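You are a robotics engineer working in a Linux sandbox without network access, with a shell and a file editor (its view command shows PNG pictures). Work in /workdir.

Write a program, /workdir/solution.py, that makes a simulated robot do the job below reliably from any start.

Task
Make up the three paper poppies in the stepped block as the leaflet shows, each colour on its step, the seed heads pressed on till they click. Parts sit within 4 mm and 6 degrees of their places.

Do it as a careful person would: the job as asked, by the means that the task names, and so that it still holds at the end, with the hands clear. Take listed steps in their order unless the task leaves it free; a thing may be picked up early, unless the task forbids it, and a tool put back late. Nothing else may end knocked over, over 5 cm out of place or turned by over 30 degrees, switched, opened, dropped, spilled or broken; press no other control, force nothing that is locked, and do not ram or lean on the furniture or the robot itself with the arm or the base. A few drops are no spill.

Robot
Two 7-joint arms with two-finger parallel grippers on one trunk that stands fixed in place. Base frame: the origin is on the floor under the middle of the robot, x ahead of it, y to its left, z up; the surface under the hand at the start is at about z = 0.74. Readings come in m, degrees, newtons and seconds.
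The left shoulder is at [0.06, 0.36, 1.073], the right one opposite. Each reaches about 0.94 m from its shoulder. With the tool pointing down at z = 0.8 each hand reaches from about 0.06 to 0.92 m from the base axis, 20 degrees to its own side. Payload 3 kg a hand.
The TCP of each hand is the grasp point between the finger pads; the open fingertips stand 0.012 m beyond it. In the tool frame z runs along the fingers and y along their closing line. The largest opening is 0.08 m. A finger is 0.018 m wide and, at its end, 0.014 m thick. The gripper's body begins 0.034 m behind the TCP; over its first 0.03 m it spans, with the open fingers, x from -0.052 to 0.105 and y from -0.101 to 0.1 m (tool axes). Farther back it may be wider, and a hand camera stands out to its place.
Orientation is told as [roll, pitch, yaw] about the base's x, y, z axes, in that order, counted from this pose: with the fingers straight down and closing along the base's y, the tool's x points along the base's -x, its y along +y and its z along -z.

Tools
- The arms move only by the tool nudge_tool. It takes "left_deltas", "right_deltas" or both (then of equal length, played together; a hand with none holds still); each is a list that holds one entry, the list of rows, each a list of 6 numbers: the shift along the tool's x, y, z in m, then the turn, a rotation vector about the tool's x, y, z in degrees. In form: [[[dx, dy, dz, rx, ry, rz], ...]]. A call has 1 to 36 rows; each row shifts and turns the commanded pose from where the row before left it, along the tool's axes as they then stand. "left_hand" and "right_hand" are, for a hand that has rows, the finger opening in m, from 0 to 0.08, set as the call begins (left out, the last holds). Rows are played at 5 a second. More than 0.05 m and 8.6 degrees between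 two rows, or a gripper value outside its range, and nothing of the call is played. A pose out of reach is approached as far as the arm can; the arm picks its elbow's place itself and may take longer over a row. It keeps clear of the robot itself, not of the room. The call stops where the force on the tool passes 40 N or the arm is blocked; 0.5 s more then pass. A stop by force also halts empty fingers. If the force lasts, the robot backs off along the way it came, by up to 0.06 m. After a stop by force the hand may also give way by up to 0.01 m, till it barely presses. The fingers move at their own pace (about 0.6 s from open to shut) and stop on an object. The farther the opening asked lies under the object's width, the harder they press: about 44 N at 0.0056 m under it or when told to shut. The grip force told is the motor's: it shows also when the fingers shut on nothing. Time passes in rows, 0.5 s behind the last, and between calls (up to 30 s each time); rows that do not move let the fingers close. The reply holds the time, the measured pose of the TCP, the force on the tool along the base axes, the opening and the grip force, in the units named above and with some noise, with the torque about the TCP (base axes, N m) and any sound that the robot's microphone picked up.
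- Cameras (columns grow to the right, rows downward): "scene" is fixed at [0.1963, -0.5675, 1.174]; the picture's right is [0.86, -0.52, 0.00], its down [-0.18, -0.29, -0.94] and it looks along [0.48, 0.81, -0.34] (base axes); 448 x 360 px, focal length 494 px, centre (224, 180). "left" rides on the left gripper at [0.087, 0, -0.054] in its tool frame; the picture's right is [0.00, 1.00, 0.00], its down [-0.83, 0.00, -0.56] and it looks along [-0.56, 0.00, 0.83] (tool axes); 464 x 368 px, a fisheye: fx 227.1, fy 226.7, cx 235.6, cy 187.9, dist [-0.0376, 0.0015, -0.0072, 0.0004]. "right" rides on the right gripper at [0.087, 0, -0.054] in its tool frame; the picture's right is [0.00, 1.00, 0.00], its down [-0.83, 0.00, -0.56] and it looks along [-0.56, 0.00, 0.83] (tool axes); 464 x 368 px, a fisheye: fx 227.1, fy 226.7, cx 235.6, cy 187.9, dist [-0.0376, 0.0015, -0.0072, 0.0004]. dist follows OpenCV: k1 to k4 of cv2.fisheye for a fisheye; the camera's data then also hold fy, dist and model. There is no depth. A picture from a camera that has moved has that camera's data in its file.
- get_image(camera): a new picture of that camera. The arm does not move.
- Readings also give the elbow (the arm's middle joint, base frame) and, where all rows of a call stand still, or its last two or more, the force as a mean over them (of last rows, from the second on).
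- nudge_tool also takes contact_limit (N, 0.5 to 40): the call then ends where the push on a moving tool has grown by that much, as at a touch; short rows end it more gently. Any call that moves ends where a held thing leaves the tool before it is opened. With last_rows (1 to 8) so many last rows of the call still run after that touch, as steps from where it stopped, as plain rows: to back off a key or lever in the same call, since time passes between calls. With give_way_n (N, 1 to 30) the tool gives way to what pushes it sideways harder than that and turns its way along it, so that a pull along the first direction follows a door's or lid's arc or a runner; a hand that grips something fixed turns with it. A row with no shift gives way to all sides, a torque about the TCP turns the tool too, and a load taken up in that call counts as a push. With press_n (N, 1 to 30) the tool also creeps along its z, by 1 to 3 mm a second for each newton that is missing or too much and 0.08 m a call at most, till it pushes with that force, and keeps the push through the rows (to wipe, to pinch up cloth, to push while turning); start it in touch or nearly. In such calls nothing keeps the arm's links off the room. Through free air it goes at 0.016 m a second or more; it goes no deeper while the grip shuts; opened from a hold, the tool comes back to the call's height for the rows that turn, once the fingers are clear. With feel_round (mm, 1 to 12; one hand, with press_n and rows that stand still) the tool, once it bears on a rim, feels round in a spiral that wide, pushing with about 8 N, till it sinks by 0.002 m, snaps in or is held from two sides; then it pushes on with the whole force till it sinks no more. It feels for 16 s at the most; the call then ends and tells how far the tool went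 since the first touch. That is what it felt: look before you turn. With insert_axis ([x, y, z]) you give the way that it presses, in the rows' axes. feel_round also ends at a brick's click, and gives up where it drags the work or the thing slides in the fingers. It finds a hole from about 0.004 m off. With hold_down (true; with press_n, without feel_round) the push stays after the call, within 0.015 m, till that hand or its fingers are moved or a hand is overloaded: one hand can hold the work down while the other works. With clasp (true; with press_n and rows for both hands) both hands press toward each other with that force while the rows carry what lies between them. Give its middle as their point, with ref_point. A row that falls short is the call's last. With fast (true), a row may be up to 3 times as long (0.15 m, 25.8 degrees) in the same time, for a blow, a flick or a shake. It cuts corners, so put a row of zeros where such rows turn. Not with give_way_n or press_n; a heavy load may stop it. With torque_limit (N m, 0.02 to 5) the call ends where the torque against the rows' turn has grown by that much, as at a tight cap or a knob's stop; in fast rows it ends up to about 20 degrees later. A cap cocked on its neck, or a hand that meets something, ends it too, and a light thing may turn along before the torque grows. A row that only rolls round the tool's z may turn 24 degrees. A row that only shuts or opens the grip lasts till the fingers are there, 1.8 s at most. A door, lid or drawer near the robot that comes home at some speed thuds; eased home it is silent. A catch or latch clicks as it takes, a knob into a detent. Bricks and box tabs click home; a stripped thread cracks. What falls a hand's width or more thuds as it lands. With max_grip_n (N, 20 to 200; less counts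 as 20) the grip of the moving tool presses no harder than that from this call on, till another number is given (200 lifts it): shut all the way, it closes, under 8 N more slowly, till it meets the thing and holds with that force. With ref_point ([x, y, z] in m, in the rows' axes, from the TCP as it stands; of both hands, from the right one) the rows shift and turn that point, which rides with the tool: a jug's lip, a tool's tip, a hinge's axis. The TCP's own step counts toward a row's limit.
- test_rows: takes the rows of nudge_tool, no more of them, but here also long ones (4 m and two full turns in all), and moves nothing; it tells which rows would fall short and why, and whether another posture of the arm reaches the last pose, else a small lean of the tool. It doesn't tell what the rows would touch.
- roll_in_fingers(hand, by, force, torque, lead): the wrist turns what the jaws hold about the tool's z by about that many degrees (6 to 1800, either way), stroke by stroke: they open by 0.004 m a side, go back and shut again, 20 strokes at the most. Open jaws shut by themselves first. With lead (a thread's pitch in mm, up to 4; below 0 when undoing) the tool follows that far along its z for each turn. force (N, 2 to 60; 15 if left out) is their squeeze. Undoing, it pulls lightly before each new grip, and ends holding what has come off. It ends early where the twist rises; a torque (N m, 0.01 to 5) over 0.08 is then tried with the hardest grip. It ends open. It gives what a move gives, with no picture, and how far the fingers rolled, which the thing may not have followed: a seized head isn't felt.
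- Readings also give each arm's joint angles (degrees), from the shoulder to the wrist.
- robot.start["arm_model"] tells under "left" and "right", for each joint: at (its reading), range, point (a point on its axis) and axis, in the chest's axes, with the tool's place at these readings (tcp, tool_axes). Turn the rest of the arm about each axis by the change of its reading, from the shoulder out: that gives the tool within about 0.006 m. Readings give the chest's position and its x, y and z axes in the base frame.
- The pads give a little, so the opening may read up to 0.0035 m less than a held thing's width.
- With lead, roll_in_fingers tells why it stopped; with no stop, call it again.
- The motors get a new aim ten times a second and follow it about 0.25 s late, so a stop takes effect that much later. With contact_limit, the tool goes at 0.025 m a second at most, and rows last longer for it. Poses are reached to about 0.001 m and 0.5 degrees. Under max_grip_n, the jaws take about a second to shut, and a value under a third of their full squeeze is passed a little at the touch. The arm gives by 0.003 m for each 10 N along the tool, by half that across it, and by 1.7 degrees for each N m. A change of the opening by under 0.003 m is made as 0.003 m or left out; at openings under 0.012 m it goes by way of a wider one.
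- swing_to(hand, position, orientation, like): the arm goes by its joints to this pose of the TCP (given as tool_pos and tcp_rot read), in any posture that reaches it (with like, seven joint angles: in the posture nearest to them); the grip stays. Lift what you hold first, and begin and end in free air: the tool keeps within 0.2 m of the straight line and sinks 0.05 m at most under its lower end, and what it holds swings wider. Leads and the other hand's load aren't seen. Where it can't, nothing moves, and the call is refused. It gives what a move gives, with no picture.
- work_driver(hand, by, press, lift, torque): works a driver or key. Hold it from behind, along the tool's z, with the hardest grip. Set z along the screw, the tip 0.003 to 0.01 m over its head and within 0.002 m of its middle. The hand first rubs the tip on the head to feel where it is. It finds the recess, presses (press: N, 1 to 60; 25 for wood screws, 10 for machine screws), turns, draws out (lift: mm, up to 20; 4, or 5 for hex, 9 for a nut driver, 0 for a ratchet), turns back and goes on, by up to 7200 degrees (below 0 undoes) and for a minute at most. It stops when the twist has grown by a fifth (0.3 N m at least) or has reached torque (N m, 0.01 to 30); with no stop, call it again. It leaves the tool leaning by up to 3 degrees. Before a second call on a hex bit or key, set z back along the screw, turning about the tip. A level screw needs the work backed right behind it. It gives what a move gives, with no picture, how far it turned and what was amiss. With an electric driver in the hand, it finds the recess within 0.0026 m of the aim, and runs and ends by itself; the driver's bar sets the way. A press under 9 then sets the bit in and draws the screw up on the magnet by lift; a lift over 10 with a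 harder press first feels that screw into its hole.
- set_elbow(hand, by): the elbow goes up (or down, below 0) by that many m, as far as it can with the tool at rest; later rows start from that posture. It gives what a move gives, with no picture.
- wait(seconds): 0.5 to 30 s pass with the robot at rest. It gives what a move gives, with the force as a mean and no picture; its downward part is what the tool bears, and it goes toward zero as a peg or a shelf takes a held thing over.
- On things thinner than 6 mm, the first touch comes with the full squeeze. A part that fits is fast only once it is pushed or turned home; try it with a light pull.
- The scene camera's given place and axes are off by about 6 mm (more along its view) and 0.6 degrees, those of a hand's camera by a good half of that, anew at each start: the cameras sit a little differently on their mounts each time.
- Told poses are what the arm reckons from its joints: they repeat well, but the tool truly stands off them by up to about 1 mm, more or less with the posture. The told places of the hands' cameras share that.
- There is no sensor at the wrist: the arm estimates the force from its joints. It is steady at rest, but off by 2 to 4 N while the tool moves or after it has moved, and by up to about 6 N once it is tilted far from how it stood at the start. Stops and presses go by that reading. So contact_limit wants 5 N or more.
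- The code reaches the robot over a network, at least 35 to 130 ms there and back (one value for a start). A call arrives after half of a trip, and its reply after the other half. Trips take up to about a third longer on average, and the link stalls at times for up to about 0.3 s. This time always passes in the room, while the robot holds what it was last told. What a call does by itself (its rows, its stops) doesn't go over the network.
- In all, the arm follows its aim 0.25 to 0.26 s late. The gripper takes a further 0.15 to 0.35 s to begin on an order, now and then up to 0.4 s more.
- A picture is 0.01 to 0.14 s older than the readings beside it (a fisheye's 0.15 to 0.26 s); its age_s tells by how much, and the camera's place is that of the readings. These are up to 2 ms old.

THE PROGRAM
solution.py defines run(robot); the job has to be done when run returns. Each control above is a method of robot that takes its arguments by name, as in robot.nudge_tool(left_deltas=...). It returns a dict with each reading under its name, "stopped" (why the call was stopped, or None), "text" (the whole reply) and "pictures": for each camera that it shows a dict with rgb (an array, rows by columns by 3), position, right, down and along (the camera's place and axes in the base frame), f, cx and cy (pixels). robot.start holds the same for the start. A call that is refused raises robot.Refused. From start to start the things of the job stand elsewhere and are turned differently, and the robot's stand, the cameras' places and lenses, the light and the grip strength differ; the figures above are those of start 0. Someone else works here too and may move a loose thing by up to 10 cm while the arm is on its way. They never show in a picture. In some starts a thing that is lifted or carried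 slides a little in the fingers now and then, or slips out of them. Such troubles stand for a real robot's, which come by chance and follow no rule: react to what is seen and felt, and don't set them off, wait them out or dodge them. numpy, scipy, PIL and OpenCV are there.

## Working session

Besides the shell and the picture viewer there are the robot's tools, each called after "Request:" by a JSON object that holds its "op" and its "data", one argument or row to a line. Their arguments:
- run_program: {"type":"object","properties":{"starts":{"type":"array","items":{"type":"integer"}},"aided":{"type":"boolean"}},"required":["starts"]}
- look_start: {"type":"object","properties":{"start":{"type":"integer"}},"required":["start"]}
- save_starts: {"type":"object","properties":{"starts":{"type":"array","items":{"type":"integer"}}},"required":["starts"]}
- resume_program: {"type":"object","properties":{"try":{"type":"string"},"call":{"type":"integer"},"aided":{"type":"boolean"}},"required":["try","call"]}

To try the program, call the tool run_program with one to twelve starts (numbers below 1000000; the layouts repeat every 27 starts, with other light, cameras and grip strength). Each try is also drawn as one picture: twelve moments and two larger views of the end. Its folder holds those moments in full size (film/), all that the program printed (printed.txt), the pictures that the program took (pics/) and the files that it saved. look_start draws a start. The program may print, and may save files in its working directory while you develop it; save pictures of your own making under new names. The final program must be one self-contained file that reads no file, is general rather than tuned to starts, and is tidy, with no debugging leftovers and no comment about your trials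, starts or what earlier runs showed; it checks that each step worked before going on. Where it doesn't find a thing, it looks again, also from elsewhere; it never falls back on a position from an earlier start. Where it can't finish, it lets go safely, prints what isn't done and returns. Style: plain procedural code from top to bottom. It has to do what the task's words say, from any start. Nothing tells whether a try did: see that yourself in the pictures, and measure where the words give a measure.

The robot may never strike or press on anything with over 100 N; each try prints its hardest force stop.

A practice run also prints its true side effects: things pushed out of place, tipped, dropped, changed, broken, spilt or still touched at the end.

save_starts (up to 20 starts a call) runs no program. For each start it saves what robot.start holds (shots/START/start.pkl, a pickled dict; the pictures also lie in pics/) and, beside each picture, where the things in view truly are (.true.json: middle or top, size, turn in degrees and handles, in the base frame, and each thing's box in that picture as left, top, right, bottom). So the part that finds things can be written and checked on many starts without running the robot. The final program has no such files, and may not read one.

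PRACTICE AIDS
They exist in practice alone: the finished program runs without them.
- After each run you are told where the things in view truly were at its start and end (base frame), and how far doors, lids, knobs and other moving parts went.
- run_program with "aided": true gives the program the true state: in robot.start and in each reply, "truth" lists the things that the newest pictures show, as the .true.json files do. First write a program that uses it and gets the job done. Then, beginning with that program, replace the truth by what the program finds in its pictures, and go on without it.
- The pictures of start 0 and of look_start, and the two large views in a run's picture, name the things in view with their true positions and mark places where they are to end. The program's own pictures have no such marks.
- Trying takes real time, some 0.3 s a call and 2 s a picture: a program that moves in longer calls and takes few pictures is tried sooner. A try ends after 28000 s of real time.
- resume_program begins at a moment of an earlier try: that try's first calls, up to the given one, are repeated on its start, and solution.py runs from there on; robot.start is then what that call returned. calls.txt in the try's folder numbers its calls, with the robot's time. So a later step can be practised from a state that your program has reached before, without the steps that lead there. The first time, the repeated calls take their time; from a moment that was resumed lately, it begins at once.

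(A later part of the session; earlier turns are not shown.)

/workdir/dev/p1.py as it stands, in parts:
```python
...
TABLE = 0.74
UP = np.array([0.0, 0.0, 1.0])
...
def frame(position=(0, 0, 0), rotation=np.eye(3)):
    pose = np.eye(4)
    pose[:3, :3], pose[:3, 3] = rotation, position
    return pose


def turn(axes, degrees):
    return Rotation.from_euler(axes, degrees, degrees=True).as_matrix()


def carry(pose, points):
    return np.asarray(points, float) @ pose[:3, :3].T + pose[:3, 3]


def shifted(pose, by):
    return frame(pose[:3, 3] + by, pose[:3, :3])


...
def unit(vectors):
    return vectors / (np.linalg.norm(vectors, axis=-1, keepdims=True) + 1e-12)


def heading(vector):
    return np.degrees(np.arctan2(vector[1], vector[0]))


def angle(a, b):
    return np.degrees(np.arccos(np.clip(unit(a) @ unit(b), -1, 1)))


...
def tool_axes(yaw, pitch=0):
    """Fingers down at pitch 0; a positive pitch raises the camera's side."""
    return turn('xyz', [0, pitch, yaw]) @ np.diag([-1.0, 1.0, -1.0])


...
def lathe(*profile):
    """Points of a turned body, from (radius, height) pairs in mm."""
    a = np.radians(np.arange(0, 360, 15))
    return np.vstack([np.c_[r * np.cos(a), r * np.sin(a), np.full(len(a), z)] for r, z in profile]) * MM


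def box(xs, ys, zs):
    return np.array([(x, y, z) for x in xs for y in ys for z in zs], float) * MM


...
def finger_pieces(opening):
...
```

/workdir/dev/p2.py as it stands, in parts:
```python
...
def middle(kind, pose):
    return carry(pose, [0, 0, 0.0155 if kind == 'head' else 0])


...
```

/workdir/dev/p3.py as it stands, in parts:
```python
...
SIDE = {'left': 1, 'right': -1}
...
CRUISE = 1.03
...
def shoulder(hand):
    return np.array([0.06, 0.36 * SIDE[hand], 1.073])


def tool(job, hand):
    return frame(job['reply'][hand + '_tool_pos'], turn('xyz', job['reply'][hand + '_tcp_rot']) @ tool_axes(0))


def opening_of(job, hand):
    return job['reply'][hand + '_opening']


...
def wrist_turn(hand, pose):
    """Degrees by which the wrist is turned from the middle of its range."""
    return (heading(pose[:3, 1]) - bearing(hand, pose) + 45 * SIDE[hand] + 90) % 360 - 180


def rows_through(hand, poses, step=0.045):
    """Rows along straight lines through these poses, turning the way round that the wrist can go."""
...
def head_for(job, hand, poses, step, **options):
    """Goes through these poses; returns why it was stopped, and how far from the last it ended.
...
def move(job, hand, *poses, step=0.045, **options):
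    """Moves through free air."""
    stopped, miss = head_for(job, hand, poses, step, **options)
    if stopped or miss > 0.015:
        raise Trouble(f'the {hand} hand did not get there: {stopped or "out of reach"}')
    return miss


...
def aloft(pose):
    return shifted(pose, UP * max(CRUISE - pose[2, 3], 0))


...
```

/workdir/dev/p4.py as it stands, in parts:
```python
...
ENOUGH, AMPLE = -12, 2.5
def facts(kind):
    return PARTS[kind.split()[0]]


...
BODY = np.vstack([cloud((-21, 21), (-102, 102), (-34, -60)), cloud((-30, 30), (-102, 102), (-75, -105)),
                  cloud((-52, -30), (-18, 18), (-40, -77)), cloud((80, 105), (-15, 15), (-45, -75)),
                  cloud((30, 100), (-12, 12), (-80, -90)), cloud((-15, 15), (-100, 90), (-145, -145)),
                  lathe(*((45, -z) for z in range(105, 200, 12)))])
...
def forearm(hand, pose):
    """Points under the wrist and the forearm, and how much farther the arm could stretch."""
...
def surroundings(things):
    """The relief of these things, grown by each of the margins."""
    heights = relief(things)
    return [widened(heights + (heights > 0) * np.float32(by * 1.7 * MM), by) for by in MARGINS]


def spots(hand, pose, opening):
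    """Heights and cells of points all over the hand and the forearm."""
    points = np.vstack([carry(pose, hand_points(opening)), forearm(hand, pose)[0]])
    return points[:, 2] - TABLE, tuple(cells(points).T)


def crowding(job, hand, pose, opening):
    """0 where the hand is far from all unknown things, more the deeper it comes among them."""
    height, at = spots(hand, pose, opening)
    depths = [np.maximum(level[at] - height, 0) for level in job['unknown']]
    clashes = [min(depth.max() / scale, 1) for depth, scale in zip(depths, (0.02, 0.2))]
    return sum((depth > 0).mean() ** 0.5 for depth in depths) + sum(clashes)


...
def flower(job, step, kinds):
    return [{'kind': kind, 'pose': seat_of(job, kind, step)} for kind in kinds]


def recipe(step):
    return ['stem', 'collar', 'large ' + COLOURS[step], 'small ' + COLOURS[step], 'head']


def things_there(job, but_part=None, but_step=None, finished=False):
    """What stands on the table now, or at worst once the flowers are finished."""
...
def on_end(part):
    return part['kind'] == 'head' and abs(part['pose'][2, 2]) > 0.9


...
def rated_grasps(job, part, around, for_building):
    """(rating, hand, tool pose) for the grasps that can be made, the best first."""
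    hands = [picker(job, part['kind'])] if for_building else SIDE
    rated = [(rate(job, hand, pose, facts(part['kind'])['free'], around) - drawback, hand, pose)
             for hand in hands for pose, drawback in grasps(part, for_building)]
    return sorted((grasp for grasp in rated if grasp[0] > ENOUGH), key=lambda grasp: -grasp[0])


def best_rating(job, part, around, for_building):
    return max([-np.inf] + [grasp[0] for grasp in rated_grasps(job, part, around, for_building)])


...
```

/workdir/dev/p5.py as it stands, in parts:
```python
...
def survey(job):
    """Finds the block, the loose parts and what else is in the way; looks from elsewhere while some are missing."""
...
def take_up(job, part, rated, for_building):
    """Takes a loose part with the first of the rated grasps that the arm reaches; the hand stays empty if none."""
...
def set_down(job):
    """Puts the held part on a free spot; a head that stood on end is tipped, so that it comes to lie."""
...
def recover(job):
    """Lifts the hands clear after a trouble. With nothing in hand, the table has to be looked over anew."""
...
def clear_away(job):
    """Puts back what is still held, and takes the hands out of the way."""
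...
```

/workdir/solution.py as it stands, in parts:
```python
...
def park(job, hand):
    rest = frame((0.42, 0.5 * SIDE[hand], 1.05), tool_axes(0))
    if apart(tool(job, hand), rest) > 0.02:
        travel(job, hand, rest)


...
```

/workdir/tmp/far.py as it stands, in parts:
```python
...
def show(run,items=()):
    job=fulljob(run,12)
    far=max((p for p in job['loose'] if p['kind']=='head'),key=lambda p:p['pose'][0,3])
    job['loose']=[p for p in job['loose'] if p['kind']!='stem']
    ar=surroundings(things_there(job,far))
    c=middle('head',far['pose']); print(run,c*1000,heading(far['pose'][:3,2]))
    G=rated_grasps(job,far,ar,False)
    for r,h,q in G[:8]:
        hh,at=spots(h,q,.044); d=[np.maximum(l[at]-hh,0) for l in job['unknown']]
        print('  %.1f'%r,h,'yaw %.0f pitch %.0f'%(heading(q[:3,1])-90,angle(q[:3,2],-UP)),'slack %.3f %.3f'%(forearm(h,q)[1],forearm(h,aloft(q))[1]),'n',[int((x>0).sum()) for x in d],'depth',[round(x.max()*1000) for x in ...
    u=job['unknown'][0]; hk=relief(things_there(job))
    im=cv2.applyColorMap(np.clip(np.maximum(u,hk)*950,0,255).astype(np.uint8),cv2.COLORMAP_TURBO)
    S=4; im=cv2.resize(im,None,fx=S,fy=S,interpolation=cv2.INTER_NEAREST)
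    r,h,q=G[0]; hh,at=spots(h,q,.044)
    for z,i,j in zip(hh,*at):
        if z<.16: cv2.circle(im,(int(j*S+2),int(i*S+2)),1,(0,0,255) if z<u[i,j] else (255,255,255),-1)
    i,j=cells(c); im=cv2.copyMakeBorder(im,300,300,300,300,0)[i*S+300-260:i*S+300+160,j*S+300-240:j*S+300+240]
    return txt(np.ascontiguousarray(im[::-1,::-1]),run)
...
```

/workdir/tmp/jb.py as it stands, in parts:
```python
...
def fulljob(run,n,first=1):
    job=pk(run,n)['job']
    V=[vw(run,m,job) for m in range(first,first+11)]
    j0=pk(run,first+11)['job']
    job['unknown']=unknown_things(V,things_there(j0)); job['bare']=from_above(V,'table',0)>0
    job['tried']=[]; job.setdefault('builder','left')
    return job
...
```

View /workdir/tmp/z.png

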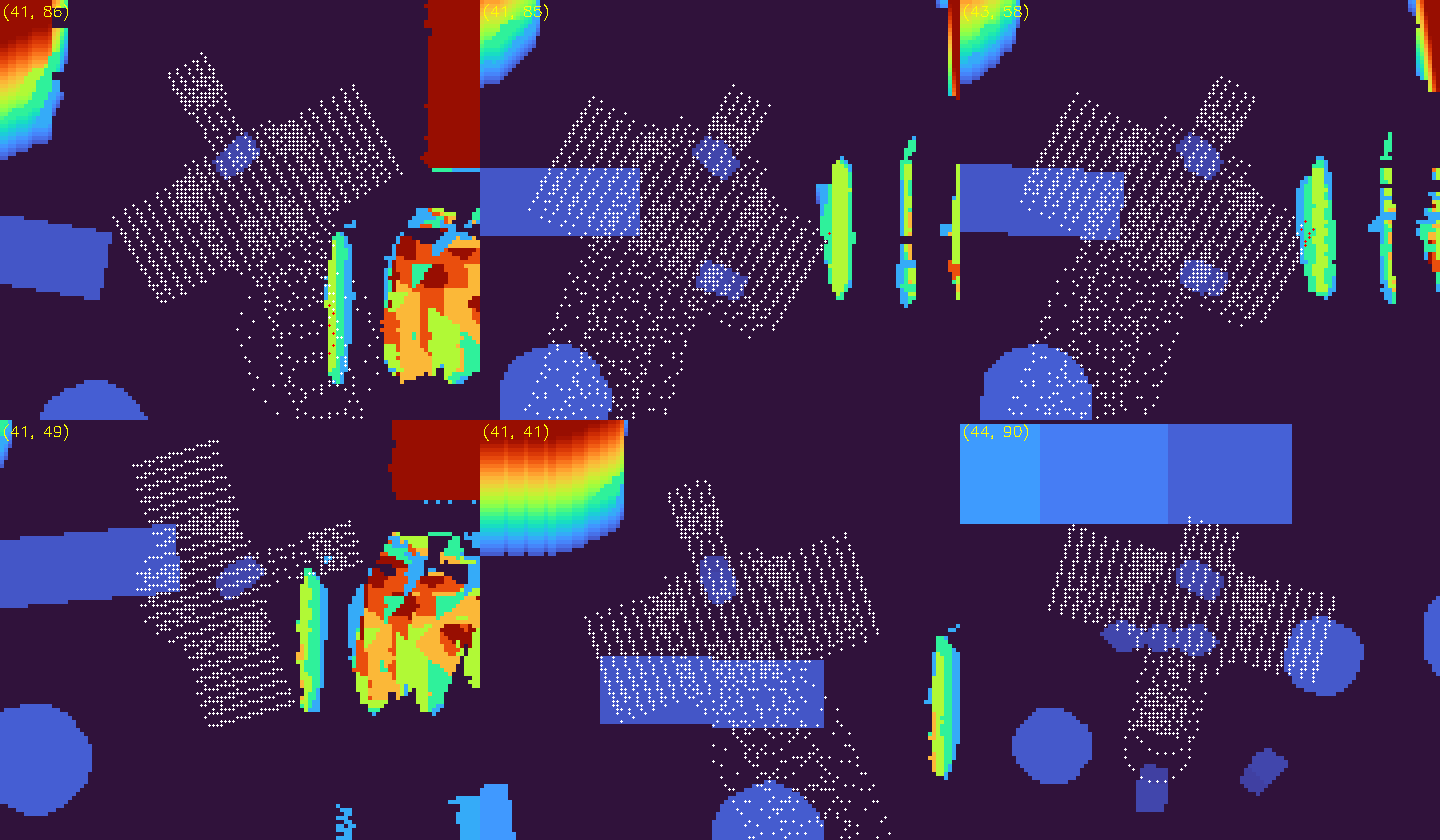

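```bash
cd /workdir/tmp; cat > far2.py <<'EOF'
from jb import *
def search(run):
    job=fulljob(run,12)
    far=max((p for p in job['loose'] if p['kind']=='head'),key=lambda p:p['pose'][0,3])
    job['loose']=[p for p in job['loose'] if p['kind']!='stem']
    ar=surroundings(things_there(job,far))
    c=middle('head',far['pose']); hd=heading(far['pose'][:3,2]); print(run,c*1000,hd)
    out=[]
    for off in range(0,360,5):
      for pitch in (0,6,12,17,22,26,30,34,38,45,-12,-17,-22,-26,-30):
        for roll in (0,-8,8,-15,15):
            R=tool_axes(hd+off,pitch)@turn('x',roll)
            q=frame(c,R)@frame([0,0,-.005])
            tips=carry(q,box((-9,9),(-36,36),(12,)))
            q=shifted(q,UP*max(TABLE+.002-tips[:,2].min(),0))
            for h in SIDE:
                s=forearm(h,q)[1]
                if s<.002 or abs(wrist_turn(h,q))>150 or carry(q,BODY)[:,2].min()<TABLE+.005: continue
                hh,at=spots(h,q,.044)
                if not (hh>ar[0][at]).all(): continue
                d=[np.maximum(l[at]-hh,0) for l in job['unknown']]
                out.append((crowding(job,h,q,.044),h,off,pitch,roll,s,[int((x>0).sum()) for x in d],[round(x.max()*1000) for x in d]))
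    out.sort(key=lambda o:o[0])
    for rl in (0,8,15):
        for o in [o for o in out if abs(o[4])==rl][:5]: print('  %.2f %s off %d pitch %d roll %d slack %.3f'%o[:6],*o[6:])
        print()
for r in ((41,86),(41,85),(41,49)): search(r)
EOF
python3 far2.py
```

```text
(41, 86) [ 872.55 -109.12  748.95] 128.85594071763347
  0.67 right off 60 pitch 22 roll 0 slack 0.011 [0, 12, 60, 257] [0, 37, 164, 217]
  0.68 right off 240 pitch -22 roll 0 slack 0.011 [0, 12, 62, 271] [0, 37, 164, 217]
  0.97 right off 55 pitch 22 roll 0 slack 0.010 [1, 11, 75, 277] [4, 44, 178, 204]
  0.98 right off 235 pitch -22 roll 0 slack 0.010 [1, 11, 77, 291] [4, 44, 178, 204]
  1.44 right off 65 pitch 22 roll 0 slack 0.012 [7, 15, 60, 251] [16, 16, 69, 220]

  0.19 right off 75 pitch 17 roll -8 slack 0.002 [0, 0, 10, 53] [0, 0, 1, 87]
  0.21 right off 80 pitch 17 roll -8 slack 0.004 [0, 0, 14, 68] [0, 0, 2, 163]
  0.26 right off 85 pitch 17 roll -8 slack 0.005 [0, 2, 14, 76] [0, 3, 3, 163]
  0.28 right off 70 pitch 22 roll -8 slack 0.012 [0, 0, 21, 123] [0, 0, 40, 161]
  0.28 right off 75 pitch 22 roll -8 slack 0.014 [0, 0, 21, 123] [0, 0, 26, 148]

  0.09 right off 85 pitch 17 roll -15 slack 0.009 [0, 0, 0, 28] [0, 0, 0, 76]
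  0.10 right off 80 pitch 17 roll -15 slack 0.006 [0, 0, 0, 30] [0, 0, 0, 36]
  0.19 right off 80 pitch 22 roll -15 slack 0.017 [0, 0, 5, 76] [0, 0, 16, 68]
  0.21 right off 85 pitch 22 roll -15 slack 0.019 [0, 0, 7, 81] [0, 0, 17, 95]
  0.27 right off 80 pitch 26 roll -15 slack 0.024 [0, 0, 16, 126] [0, 0, 37, 140]

(41, 85) [863.54   8.29 748.99] 49.78576698092511
  1.87 left off 100 pitch 38 roll 0 slack 0.010 [1, 13, 54, 152] [43, 88, 109, 109]
  1.93 left off 100 pitch 34 roll 0 slack 0.006 [4, 17, 67, 172] [48, 88, 107, 107]
  2.06 left off 105 pitch 38 roll 0 slack 0.011 [11, 30, 96, 209] [83, 94, 109, 109]
  2.12 left off 105 pitch 34 roll 0 slack 0.007 [14, 37, 108, 231] [88, 97, 107, 107]
  2.30 left off 110 pitch 38 roll 0 slack 0.011 [33, 59, 145, 278] [94, 109, 109, 109]

  1.50 left off 105 pitch 38 roll -8 slack 0.011 [1, 4, 30, 104] [28, 34, 89, 95]
  1.72 left off 105 pitch 34 roll -8 slack 0.006 [3, 7, 35, 122] [32, 68, 91, 93]
  1.83 left off 90 pitch 38 roll 8 slack 0.012 [1, 6, 37, 129] [51, 91, 106, 117]
  1.85 left off 110 pitch 34 roll -8 slack 0.008 [6, 19, 59, 171] [37, 72, 91, 93]
  1.88 left off 90 pitch 34 roll 8 slack 0.009 [2, 9, 49, 154] [51, 91, 105, 115]

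  0.28 left off 105 pitch 34 roll -15 slack 0.004 [0, 1, 10, 51] [0, 15, 59, 78]
  0.83 left off 260 pitch -26 roll -15 slack 0.002 [0, 5, 43, 141] [0, 93, 108, 115]
  1.89 left off 85 pitch 38 roll 15 slack 0.015 [2, 7, 45, 143] [58, 98, 113, 124]
  1.95 left off 85 pitch 34 roll 15 slack 0.012 [3, 11, 55, 168] [59, 99, 113, 122]
  2.00 left off 265 pitch -30 roll -15 slack 0.007 [4, 18, 69, 188] [59, 99, 112, 120]

(41, 49) [ 806.29 -131.33  749.01] 126.36794517777898
  0.29 right off 150 pitch -17 roll 0 slack 0.004 [0, 0, 23, 132] [0, 0, 73, 143]
  0.31 right off 165 pitch -26 roll 0 slack 0.016 [0, 0, 18, 168] [0, 0, 127, 170]
  0.34 right off 155 pitch -17 roll 0 slack 0.009 [0, 0, 22, 200] [0, 0, 85, 150]
  0.40 right off 160 pitch -17 roll 0 slack 0.014 [0, 0, 39, 260] [0, 0, 128, 150]
  0.73 right off 340 pitch 17 roll 0 slack 0.014 [0, 13, 80, 335] [0, 36, 170, 177]

  0.24 right off 160 pitch -30 roll -8 slack 0.033 [0, 0, 7, 123] [0, 0, 132, 169]
  0.30 right off 145 pitch -17 roll -8 slack 0.025 [0, 0, 31, 126] [0, 0, 71, 133]
  0.31 right off 160 pitch -26 roll -8 slack 0.036 [0, 0, 17, 181] [0, 0, 132, 170]
  0.35 right off 150 pitch -17 roll -8 slack 0.031 [0, 0, 34, 191] [0, 0, 71, 146]
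  0.39 right off 160 pitch -22 roll -8 slack 0.038 [0, 0, 38, 256] [0, 0, 135, 151]

  0.30 right off 155 pitch -26 roll -15 slack 0.050 [0, 0, 15, 176] [0, 0, 140, 152]
  0.33 right off 145 pitch -17 roll -15 slack 0.046 [0, 0, 41, 149] [0, 0, 70, 148]
  0.37 right off 155 pitch -22 roll -15 slack 0.053 [0, 0, 29, 237] [0, 0, 141, 152]
  0.65 right off 160 pitch -30 roll -15 slack 0.055 [0, 1, 22, 199] [0, 59, 144, 169]
  0.76 right off 150 pitch -17 roll -15 slack 0.052 [0, 2, 45, 246] [0, 68, 70, 153]
```

```bash
cd /workdir; for r in 041_start85 043_start58 041_start86 041_start49 043_start49; do echo == $r; grep -n -A3 "TAKE head at \[ *8" runs/$r/log.txt | grep -v "  pic" | cut -c1-200; grep -n "^PUT\|TROUBLE" runs/$r/log.txt | cut -c1-60 | head -8 | tr '\n' '|'; echo; done
```

```text
== 041_start85
178:TAKE head at [853.5  -3.5 749. ] build=False [(-8.6, 'l', -210, 38), (-9.0, 'l', -210, 34), (-10.8, 'r', -150, 38)]
179-    t=241 l n=31 move [ 859.8   10.2 1030.1] [0.2, 38.1, 149.8] F [1.3, 0.4, -1.2] op 0.0438  
180-    t=252 l n=7 move [860.1   9.7 797.4] [0.3, 38.1, 149.9] F [1.8, 0.7, -1.4] op 0.0438  
88:PUT stem 2 call 48|124:PUT stem 1 call 67|158:PUT stem 0 call 84|216:PUT collar 2 call 115|256:PUT collar 1 call 137|375:PUT collar 0 call 232|413:PUT large pink 2 call 252|446:PUT large yellow 1 call 268|
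== 043_start58
188:TAKE head at [854.4  -3.1 748.9] build=False [(-8.5, 'l', -209, 34), (-9.2, 'l', -209, 38), (-11.1, 'r', -149, 38)]
189-    t=257 l n=31 move [ 860.6    9.8 1029.7] [0.0, 33.9, 150.5] F [1.1, -1.1, 0.0] op 0.0438  
190-    t=269 l n=7 move [861.4   9.9 796.4] [0.0, 33.9, 150.6] F [1.4, -0.6, -0.5] op 0.0438  
87:PUT stem 2 call 47|125:PUT stem 1 call 67|163:PUT stem 0 call 87|226:PUT collar 2 call 122|282:PUT collar 1 call 155|354:PUT collar 0 call 204|407:PUT large pink 2 call 234|460:PUT large yellow 1 call 265|
== 041_start86
95:TAKE head at [ 882.3 -121.2  748.9] build=False [(-4.6, 'r', -151, 22), (-5.9, 'r', -151, 26), (-6.7, 'r', 29, 22)]
96-    t=150 l n=19 move [ 419.   499.8 1050.4] [0.0, 0.0, -0.1] F [-0.1, 0.6, -0.6] op 0.044  
97-    t=159 r n=31 move [ 871.2 -111.2 1030.5] [0.1, 22.1, -151.2] F [1.7, -0.1, -1.0] op 0.044  
98-    t=169 r n=7 move [ 871.4 -110.3  797.8] [0.1, 22.2, -151.3] F [2.9, -1.3, 0.3] op 0.044  
155:PUT stem 2 call 85|189:PUT stem 1 call 102|226:PUT stem 0 call 122|263:PUT collar 2 call 142|304:PUT collar 1 call 165|344:PUT collar 0 call 187|379:PUT large pink 2 call 204|412:PUT large yellow 1 call 220|
== 041_start49
781:TAKE head at [ 813.9 -143.6  749. ] build=True [(-9.2, 'r', -243, 0)]
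782-    t=1078 l n=12 move [ 419.6  499.7 1050.9] [0.3, 0.1, -0.1] F [-1.4, -0.5, -0.4] op 0.03  
783-    t=1084 r n=17 move [ 812.1 -139.7 1030.1] [0.0, 0.1, 116.4] F [0.2, -1.3, -0.3] op 0.0441  
784-    t=1093 r n=7 move [ 810.9 -139.2  827.1] [0.3, 0.2, 116.3] F [-0.6, -0.3, 1.1] op 0.0441 stopped in row 6 (right hand): the force on the tool changed by as much as was asked; the commanded pos
--
876:TAKE head at [ 815.  -144.6  749. ] build=True []
877:TAKE head at [ 815.  -144.6  749. ] build=False [(-0.4, 'r', -79, 12), (-3.9, 'r', -259, 12), (-6.8, 'r', -149, 0)]
878-    t=1242 l n=11 move [ 419.6  500.  1049.2] [0.0, -0.2, 0.1] F [-0.4, -0.9, 1.2] op 0.03  
879-    t=1247 r n=14 move [ 805.8 -129.9 1030.2] [-0.1, -12.0, -78.4] F [0.5, -1.1, -0.1] op 0.0441  
880-    t=1259 r n=7 move [ 807.  -130.1  796.3] [0.0, -12.0, -78.4] F [-0.3, -0.1, 1.1] op 0.0441  
32:TROUBLE the head is not where it was match 0.0|70:TROUBLE the head is not where it was match 0.336206896551|108:TROUBLE the head is not where it was match 0.19827586206|150:PUT stem 2 call 76|182:TROUBLE the head is not where it was match 0.36521739130|215:TROUBLE the head is not where it was match 0.0|253:TROUBLE the head is not where it was match 0.37931034482|295:PUT stem 1 call 150|
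== 043_start49
208:TAKE head at [ 816.  -143.3  749.1] build=False [(-2.7, 'r', -251, 12), (-3.2, 'r', -71, 12), (-6.0, 'r', -251, 26)]
209-    t=259 l n=11 move [ 419.4  499.4 1050.4] [0.0, -0.2, 0.1] F [-0.7, 0.7, 0.3] op 0.0217  
210-    t=264 r n=18 move [ 806.4 -130.  1029.6] [-0.1, 12.2, 108.8] F [0.9, 0.5, 1.3] op 0.0441  
211-    t=274 r n=7 move [ 806.1 -130.5  795.4] [-0.1, 12.2, 108.7] F [-0.4, 0.1, 2.2] op 0.0441  
107:PUT stem 2 call 57|143:PUT stem 1 call 75|181:PUT stem 0 call 95|245:PUT collar 2 call 131|303:PUT collar 1 call 166|356:PUT collar 0 call 196|411:PUT large pink 2 call 228|461:PUT large yellow 1 call 256|
```

```bash
cd /workdir; cat > tmp/sub.py <<'EOF'
import glob
def sub(a,b,n=1):
    hit=0
    for p in sorted(glob.glob('/workdir/dev/p[1-5].py')):
        s=open(p).read()
        if a in s: hit+=s.count(a); open(p,'w').write(s.replace(a,b))
    assert hit==n,(a,hit)
EOF
cd tmp; cp -r ../dev ../tmp/dev_v1; python3 - <<'EOF'
from sub import sub
forearm='''def forearm(hand, pose):
    """Points under the wrist and the forearm, and how much farther the arm could stretch."""
    wrist = carry(pose, [0, 0, -0.207])
    back = shoulder(hand) - wrist
    joint = wrist + 0.088 * unit(back - (back @ pose[:3, 2]) * pose[:3, 2])
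    span = np.linalg.norm(shoulder(hand) - joint)
    along = min((0.393 ** 2 + span ** 2 - 0.327 ** 2) / (2 * span), 0.393)
    elbow = joint + unit(shoulder(hand) - joint) * along + UP * (0.393 ** 2 - along ** 2) ** 0.5
    axis = np.vstack([np.linspace(wrist, joint, 5), np.linspace(joint, (joint + elbow) / 2, 9)])
    return (axis[:, None] + lathe((50, -25), (25, -52))).reshape(-1, 3), 0.719 - span


'''
sub(forearm,'')
sub('def rows_through(hand, poses, step=0.045):',forearm+'def rows_through(hand, poses, step=0.045):')
sub('''def aloft(pose):
    return shifted(pose, UP * max(CRUISE - pose[2, 3], 0))


def travel(job, hand, goal, **options):
    """Goes up, over and down, and keeps the elbow up."""
    move(job, hand, aloft(job['aim'][hand]), aloft(goal), **options)
''','''def aloft(hand, pose):
    """The pose at travelling height, drawn in where it would stretch the arm out."""
    high = shifted(pose, UP * max(CRUISE - pose[2, 3], 0))
    return shifted(high, unit(shoulder(hand) - high[:3, 3]) * max(0.01 - forearm(hand, high)[1], 0))


def unlock_elbow(job, hand):
    """An elbow that has gone past full stretch cannot bend by rows; it is swung back."""
    joints = job['reply'][hand + '_joint angles']
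    if joints[3] < 27:
        high = aloft(hand, tool(job, hand))
        head_for(job, hand, [high], 0.03)
        job['reply'] = job['robot'].swing_to(hand=hand, position=high[:3, 3].tolist(),
                                             orientation=job['reply'][hand + '_tcp_rot'],
                                             like=[*joints[:3], 60, *joints[4:]])
        job['aim'][hand] = tool(job, hand)


def travel(job, hand, goal, **options):
    """Goes up, over and down, and keeps the elbow up."""
    unlock_elbow(job, hand)
    move(job, hand, aloft(hand, job['aim'][hand]), aloft(hand, goal), **options)
''')
sub("[tool(job, hand), aloft(tool(job, hand)), aloft(pose), pose]","[tool(job, hand), aloft(hand, tool(job, hand)), aloft(hand, pose), pose]")
sub("[aloft(tool(job, hand))], 0.015)","[aloft(hand, tool(job, hand))], 0.015)")
sub("""    slack = min(forearm(hand, pose)[1], forearm(hand, aloft(pose))[1] + 0.004)
    twist = abs(wrist_turn(hand, pose))
""","""    slack, twist = forearm(hand, pose)[1], abs(wrist_turn(hand, pose))
""")
sub('''def things_there(job, but_part=None, but_step=None, finished=False):
    """What stands on the table now, or at worst once the flowers are finished."""
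    things = [{'kind': 'block', 'pose': job['block']}, *job['fixtures']]
    things += [part for part in job['loose'] if part is not but_part and not (finished and part['kind'] == 'stem')]
    for step in range(3):
        if step != but_step:
            things += flower(job, step, recipe(step) if finished else job['built'][step])
''','''def things_there(job, but_part=None, but_step=None, layers=0):
    """What stands on the table now, or at worst once each flower has so many of its parts."""
    things = [{'kind': 'block', 'pose': job['block']}, *job['fixtures']]
    things += [part for part in job['loose'] if part is not but_part and not (layers and part['kind'] == 'stem')]
    for step in range(3):
        if step != but_step:
            things += flower(job, step, recipe(step)[:max(layers, len(job['built'][step]))])
''')
sub('''    later = surroundings(things_there(job, part, finished=not its_turn))
    staying = best_rating(job, part, later, True)
    if part['kind'] == 'stem' or staying >= AMPLE:
        return False
    moving = best_rating(job, part, surroundings(things_there(job, part)), False)
    return moving > staying + 0.7 and (moving >= AMPLE or moving >= best_rating(job, part, later, False))
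''','''    now, soon, later = (surroundings(things_there(job, part, layers=0 if its_turn else n)) for n in (0, 1, 5))
    staying = best_rating(job, part, later, True)
    if part['kind'] == 'stem' or staying >= AMPLE:
        return False
    moving = best_rating(job, part, now, False)
    return moving > staying + 0.7 and (moving >= AMPLE or all(moving >= best_rating(job, part, then, False)
                                                              for then in (soon, later)))
''')
sub("(surroundings(things_there(job, part, finished=finished)) for finished in (False, True))","(surroundings(things_there(job, part, layers=n)) for n in (0, 5))")
sub('''    point, pitches = carry(pose, UP * facts(kind)['grip']), (0, 12, -12, 22, -22, 26, 30, -30, 34, 38, 45)
    yaws = np.arange(0, 360, 15)
''','''    point, pitches = carry(pose, UP * facts(kind)['grip']), (0, 12, -12, 22, -22, 26, 30, -30, 34, 38, 45)
    yaws, leans = np.arange(0, 360, 15), (0,)
''')
sub('''        point = middle(kind, pose)
        yaws = heading(pose[:3, 2]) + np.array([0, 20, -20, 90, 100, 80, 180, 200, 160, 270, 280, 260])
    if on_end(part):
        yaws, pitches = np.arange(0, 360, 15), pitches[8:]
''','''        point, pitches, leans = middle(kind, pose), (17, -17, -26, *pitches), (0, 8, -8)
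        yaws = heading(pose[:3, 2]) + np.array([0, 20, -20, 90, 100, 80, 180, 200, 160, 270, 280, 260])
    if on_end(part):
        yaws, pitches, leans = np.arange(0, 360, 15), pitches[-3:], (0,)
''')
sub('''    for pitch in pitches:
        lowest = TABLE + 0.002 + 0.012 * np.cos(np.radians(pitch)) + 0.009 * np.sin(np.radians(abs(pitch)))
        for yaw in yaws:
            pose = frame(point, tool_axes(yaw, pitch)) @ frame([0, 0, -0.005])
            yield shifted(pose, UP * max(lowest - pose[2, 3], 0)), np.inf if on_end(part) and for_building else 0
''','''    tips = finger_pieces(facts(kind)['free'])[::3]
    for pitch, lean, yaw in product(pitches, leans, yaws):
        pose = frame(point, tool_axes(yaw, pitch) @ turn('x', lean)) @ frame([0, 0, -0.005])
        sunk = max(TABLE + 0.003 - carry(pose, tips)[..., 2].min(), 0)
        yield shifted(pose, UP * sunk), np.inf if on_end(part) and for_building else abs(lean) / 8
''')
sub("from collections import Counter\n","from collections import Counter\nfrom itertools import product\n")
EOF
sed -i 's/aloft(q)/aloft(h,q)/; s/pitch %.0f.%(heading(q\[:3,1\])-90,angle(q\[:3,2\],-UP))/pitch %.0f lean %.0f z %.1f'"'"'%(heading(q[:3,1])-90,angle(q[:3,2],-UP),np.degrees(q[2,1]),q[2,3]*1000)/; s/G\[:8\]/G[:4]/' far.py; time python3 far.py
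```

```text
(41, 86) [ 872.55 -109.12  748.95] 128.85594071763347
  -1.3 right yaw -153 pitch 19 lean 8 z 760.8 slack 0.004 0.010 n [0, 0, 14, 68] depth [0, 0, 2, 163]
  -1.4 right yaw -154 pitch 23 lean 7 z 761.1 slack 0.015 0.023 n [0, 7, 26, 141] depth [0, 15, 15, 168]
  -1.9 right yaw -155 pitch 27 lean 7 z 761.2 slack 0.023 0.036 n [0, 9, 43, 204] depth [0, 26, 39, 197]
  -3.3 right yaw 26 pitch 23 lean -7 z 761.1 slack 0.015 0.023 n [0, 20, 83, 270] depth [0, 115, 117, 168]
(41, 85) [863.54   8.29 748.99] 49.78576698092511
  -8.6 left yaw -210 pitch 38 lean 0 z 757.2 slack 0.010 0.038 n [1, 13, 54, 152] depth [43, 88, 109, 109]
  -8.7 left yaw -36 pitch 31 lean 7 z 761.3 slack 0.003 0.021 n [4, 13, 65, 174] depth [51, 91, 108, 112]
  -9.0 left yaw -210 pitch 34 lean 0 z 757.2 slack 0.006 0.028 n [4, 17, 67, 172] depth [48, 88, 106, 106]
  -9.5 left yaw -215 pitch 39 lean -6 z 761.1 slack 0.012 0.040 n [1, 6, 37, 129] depth [51, 91, 106, 117]
(43, 58) [864.28   8.92 748.92] 50.64211557552498
  -4.5 left yaw -214 pitch 35 lean 7 z 761.2 slack 0.004 0.024 n [0, 3, 22, 96] depth [0, 32, 81, 92]
  -8.5 left yaw -209 pitch 34 lean 0 z 757.2 slack 0.006 0.028 n [13, 29, 91, 213] depth [52, 92, 106, 106]
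  -9.2 left yaw -209 pitch 38 lean 0 z 757.2 slack 0.010 0.038 n [10, 24, 76, 189] depth [53, 93, 109, 109]
  -9.2 left yaw -215 pitch 35 lean -7 z 761.2 slack 0.008 0.030 n [8, 22, 78, 192] depth [91, 91, 110, 114]
(41, 49) [ 806.29 -131.33  749.01] 126.36794517777898
  -0.6 right yaw -254 pitch 17 lean 0 z 756.2 slack 0.014 0.010 n [0, 13, 80, 335] depth [0, 36, 170, 177]
  -1.9 right yaw -71 pitch 23 lean 7 z 761.1 slack 0.038 0.036 n [0, 0, 38, 255] depth [0, 0, 135, 151]
  -2.0 right yaw -74 pitch 17 lean -0 z 756.2 slack 0.014 0.010 n [0, 0, 39, 260] depth [0, 0, 128, 150]
  -2.5 right yaw -70 pitch 31 lean 7 z 761.3 slack 0.033 0.035 n [0, 0, 7, 123] depth [0, 0, 131, 169]
(41, 41) [856.43 -16.6  748.92] 17.85921667880302
  -0.4 right yaw -162 pitch 26 lean 0 z 756.8 slack 0.003 0.016 n [0, 0, 0, 0] depth [0, 0, 0, 0]
  -0.7 right yaw -179 pitch 27 lean -7 z 761.2 slack 0.006 0.018 n [0, 0, 0, 0] depth [0, 0, 0, 0]
  -1.2 right yaw -159 pitch 27 lean -7 z 761.2 slack 0.005 0.017 n [0, 0, 0, 3] depth [0, 0, 0, 38]
  -1.3 right yaw -146 pitch 27 lean 7 z 761.2 slack 0.007 0.019 n [0, 0, 0, 3] depth [0, 0, 0, 26]
(44, 90) [591.88 233.81 748.99] -115.06780111466395
  2.7 left yaw -15 pitch 12 lean 0 z 755.6 slack 0.282 0.279 n [0, 0, 0, 0] depth [0, 0, 0, 0]
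  2.6 left yaw -25 pitch 17 lean 0 z 756.2 slack 0.292 0.297 n [0, 0, 0, 0] depth [0, 0, 0, 0]
  2.6 left yaw -15 pitch 17 lean 0 z 756.2 slack 0.293 0.298 n [0, 0, 0, 0] depth [0, 0, 0, 0]
  2.4 left yaw -25 pitch 22 lean 0 z 756.6 slack 0.301 0.315 n [0, 0, 0, 0] depth [0, 0, 0, 0]
real	0m7.754s
user	0m7.681s
sys	0m0.437s
```

```bash
cd /workdir; cat dev/p[1-5].py > solution.py; cat >> solution.py <<'EOF'


def run(robot):
    job = {'robot': robot, 'reply': robot.start, 'heard': [], 'unknown': []}
    job['aim'] = {hand: tool(job, hand) for hand in SIDE}
    show = lambda: print([job['reply'][k] for k in ('time_s', 'left_tool_pos', 'left_tcp_rot', 'left_joint angles', 'left_opening', 'stopped')])
    show()
    unlock_elbow(job, 'left'); show()
    park(job, 'left'); show()
EOF
```

```text
(no output)
```

Request:
{"op": "resume_program", "data": {
  "try": "045_start1006",
  "call": 425
}}

```text
start 1006: the program ran to its end; ended at 646 s after 2 calls; force stops 0; side effects: poppy inner1 is still touched; picture: runs/047_start1006/film.png
truly, at the start (base frame, m): stepped block middle [0.571, 0.294, 0.767], turned 92.0 degrees; poppy stem middle [0.808, 0.116, 0.814], turned -88.0 degrees; leaf collar middle [0.439, 0.358, 0.751], turned 124.0 degrees; large orange petal cup middle [0.455, 0.15, 0.754], turned -90.0 degrees; small orange petal cup middle [0.803, 0.456, 0.753], turned 32.0 degrees; poppy stem middle [0.81, 0.064, 0.814], turned -88.0 degrees; leaf collar middle [0.496, 0.021, 0.751], turned -103.0 degrees; large yellow petal cup middle [0.498, 0.501, 0.754], turned 76.0 degrees; small yellow petal cup middle [0.733, -0.054, 0.753], turned 5.0 degrees; poppy stem middle [0.813, 0.013, 0.814], turned -88.0 degrees;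 leaf collar middle [0.589, -0.053, 0.751], turned 21.0 degrees; large pink petal cup middle [0.691, 0.451, 0.754], turned 19.0 degrees; small pink petal cup middle [0.789, 0.242, 0.753], turned -150.0 degrees; seed head middle [0.574, 0.014, 0.749], turned -19.0 degrees; seed head middle [0.412, 0.282, 0.749], turned -62.0 degrees; seed head middle [0.566, 0.099, 0.749], turned -152.0 degrees
truly, at the end (base frame, m): stepped block middle [0.571, 0.294, 0.767], turned 92.0 degrees; poppy stem middle [0.567, 0.388, 0.814], turned -56.0 degrees; leaf collar middle [0.566, 0.388, 0.807], turned 113.0 degrees; large orange petal cup middle [0.575, 0.2, 0.896], turned -51.0 degrees; small orange petal cup middle [0.803, 0.456, 0.753], turned 32.0 degrees; poppy stem middle [0.57, 0.294, 0.826], turned -71.0 degrees; leaf collar middle [0.575, 0.2, 0.831], turned -54.0 degrees; large yellow petal cup middle [0.57, 0.293, 0.884], turned 21.0 degrees; small yellow petal cup middle [0.42, 0.5, 1.035], turned 81.0 degrees; poppy stem middle [0.575, 0.2, 0.838], turned -101.0 degrees; leaf collar middle [0.57, 0.293, 0.819], turned 41.0 degrees; large pink petal cup middle [0.566, 0.388, 0.872], turned 19.0 degrees; small pink petal cup middle [0.567, 0.387, 0.879], turned -143.0 degrees; seed head middle [0.574, 0.014, 0.749], turned -19.0 degrees; seed head middle [0.368, 0.028, 0.749], turned -89.0 degrees; seed head middle [0.37, -0.092, 0.749], turned 29.0 degrees
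[640.5, [0.7323, -0.0555, 0.8089], [0.2, 0.1, -75.0], [32.4, 67.2, -1.2, 50.2, 1.1, 62.6, -43.6], 0.0161, None]
[640.5, [0.7323, -0.0555, 0.8089], [0.2, 0.1, -75.0], [32.4, 67.2, -1.2, 50.2, 1.1, 62.6, -43.6], 0.0161, None]
[646.5, [0.4203, 0.499, 1.0515], [0.1, 0.1, 0.1], [-2.1, -28.6, -18.1, 149.0, -10.1, 58.9, -12.8], 0.0161, None]
```

Request:
{"op": "resume_program", "data": {
  "try": "045_start1006",
  "call": 426
}}

```text
start 1006: the program ran to its end; ended at 653 s after 4 calls; force stops 0; side effects: poppy inner1 is still touched; picture: runs/048_start1006/film.png
truly, at the start (base frame, m): stepped block middle [0.571, 0.294, 0.767], turned 92.0 degrees; poppy stem middle [0.808, 0.116, 0.814], turned -88.0 degrees; leaf collar middle [0.439, 0.358, 0.751], turned 124.0 degrees; large orange petal cup middle [0.455, 0.15, 0.754], turned -90.0 degrees; small orange petal cup middle [0.803, 0.456, 0.753], turned 32.0 degrees; poppy stem middle [0.81, 0.064, 0.814], turned -88.0 degrees; leaf collar middle [0.496, 0.021, 0.751], turned -103.0 degrees; large yellow petal cup middle [0.498, 0.501, 0.754], turned 76.0 degrees; small yellow petal cup middle [0.733, -0.054, 0.753], turned 5.0 degrees; poppy stem middle [0.813, 0.013, 0.814], turned -88.0 degrees; leaf collar middle [0.589, -0.053, 0.751], turned 21.0 degrees; large pink petal cup middle [0.691, 0.451, 0.754], turned 19.0 degrees; small pink petal cup middle [0.789, 0.242, 0.753], turned -150.0 degrees; seed head middle [0.574, 0.014, 0.749], turned -19.0 degrees; seed head middle [0.412, 0.282, 0.749], turned -62.0 degrees; seed head middle [0.566, 0.099, 0.749], turned -152.0 degrees
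truly, at the end (base frame, m): stepped block middle [0.571, 0.294, 0.767], turned 92.0 degrees; poppy stem middle [0.567, 0.388, 0.814], turned -56.0 degrees; leaf collar middle [0.566, 0.388, 0.807], turned 113.0 degrees; large orange petal cup middle [0.575, 0.2, 0.896], turned -51.0 degrees; small orange petal cup middle [0.803, 0.456, 0.753], turned 32.0 degrees; poppy stem middle [0.57, 0.294, 0.826], turned -71.0 degrees; leaf collar middle [0.575, 0.2, 0.831], turned -54.0 degrees; large yellow petal cup middle [0.57, 0.293, 0.884], turned 21.0 degrees; small yellow petal cup middle [0.422, 0.501, 1.033], turned 81.0 degrees; poppy stem middle [0.575, 0.2, 0.838], turned -101.0 degrees; leaf collar middle [0.57, 0.293, 0.819], turned 41.0 degrees; large pink petal cup middle [0.566, 0.388, 0.872], turned 19.0 degrees; small pink petal cup middle [0.567, 0.387, 0.879], turned -143.0 degrees; seed head middle [0.574, 0.014, 0.749], turned -19.0 degrees; seed head middle [0.368, 0.028, 0.749], turned -89.0 degrees; seed head middle [0.37, -0.092, 0.749], turned 29.0 degrees
[644.3, [0.7246, -0.0384, 1.0304], [-0.1, 0.3, -73.2], [31.5, 73.4, -8.2, 5.7, 7.9, 101.2, -42.6], 0.0161, None]
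[647.3, [0.7243, -0.0389, 1.0296], [-0.1, 0.4, -73.1], [42.0, 52.5, -23.3, 47.1, 18.2, 83.5, -48.1], 0.0161, None]
[653.2, [0.4222, 0.5003, 1.0499], [0.0, -0.1, -0.4], [5.8, -29.6, -25.8, 148.6, -14.5, 59.2, -9.8], 0.0162, None]
```

```bash
cd /workdir; cat dev/e23.py; cat > dev/e24.py <<'EOF'
def run(robot):
    job = {'robot': robot, 'reply': robot.start, 'heard': [], 'mount': {}, 'wood': {}, 'surveyed': False,
           'loose': [], 'fixtures': [], 'unknown': [], 'tried': [], 'held': None, 'moves': Counter(),
           'built': [[], [], []], 'undone': []}
    job['aim'] = {hand: tool(job, hand) for hand in SIDE}
    rng = np.random.default_rng(int(robot.start['left_tool_pos'][0] * 1e4))
    for k in range(12):
        try:
            if not job['surveyed']: survey(job)
            part = min((p for p in job['loose'] if p['kind'] == 'head'), key=lambda p: p['pose'][0, 3])
            G = [g for g in rated_grasps(job, part, surroundings(things_there(job, part)), False) if abs(g[2][2, 1]) > .05 and g[0] > -1
                 and (abs(g[2][:3, 1] @ part['pose'][:3, 2]) > .7) == bool(k % 3)]
            if not G: continue
            g = G[rng.integers(len(G))]
            tag = f"end={bool(k % 3)} dot {g[2][:3, 1] @ part['pose'][:3, 2]:.2f} pitch {angle(g[2][:3, 2], -UP):.0f}"
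            take_up(job, part, [g], False)
            w = opening_of(job, g[1])
            set_down(job)
            print('ok', tag, w)
        except Trouble as t:
            print('FAIL', tag, t); recover(job)
    clear_away(job)
EOF
```

```text
_off = off_turn
_rng = np.random.default_rng()
def off_turn(job, kind, step, pose):
    miss = _off(job, kind, step, pose)
    if job['held'] and kind not in ('stem', 'head'):
        miss += _rng.choice([-1, 1]) * (_rng.uniform(6, 10) if kind == 'collar' else _rng.uniform(7, 24))
    return miss
```

```bash
cd /workdir; cat dev/p[1-5].py dev/e24.py dev/dbg.py > solution.py; python3 -m py_compile solution.py; rm -rf __pycache__
```

```text
(no output)
```

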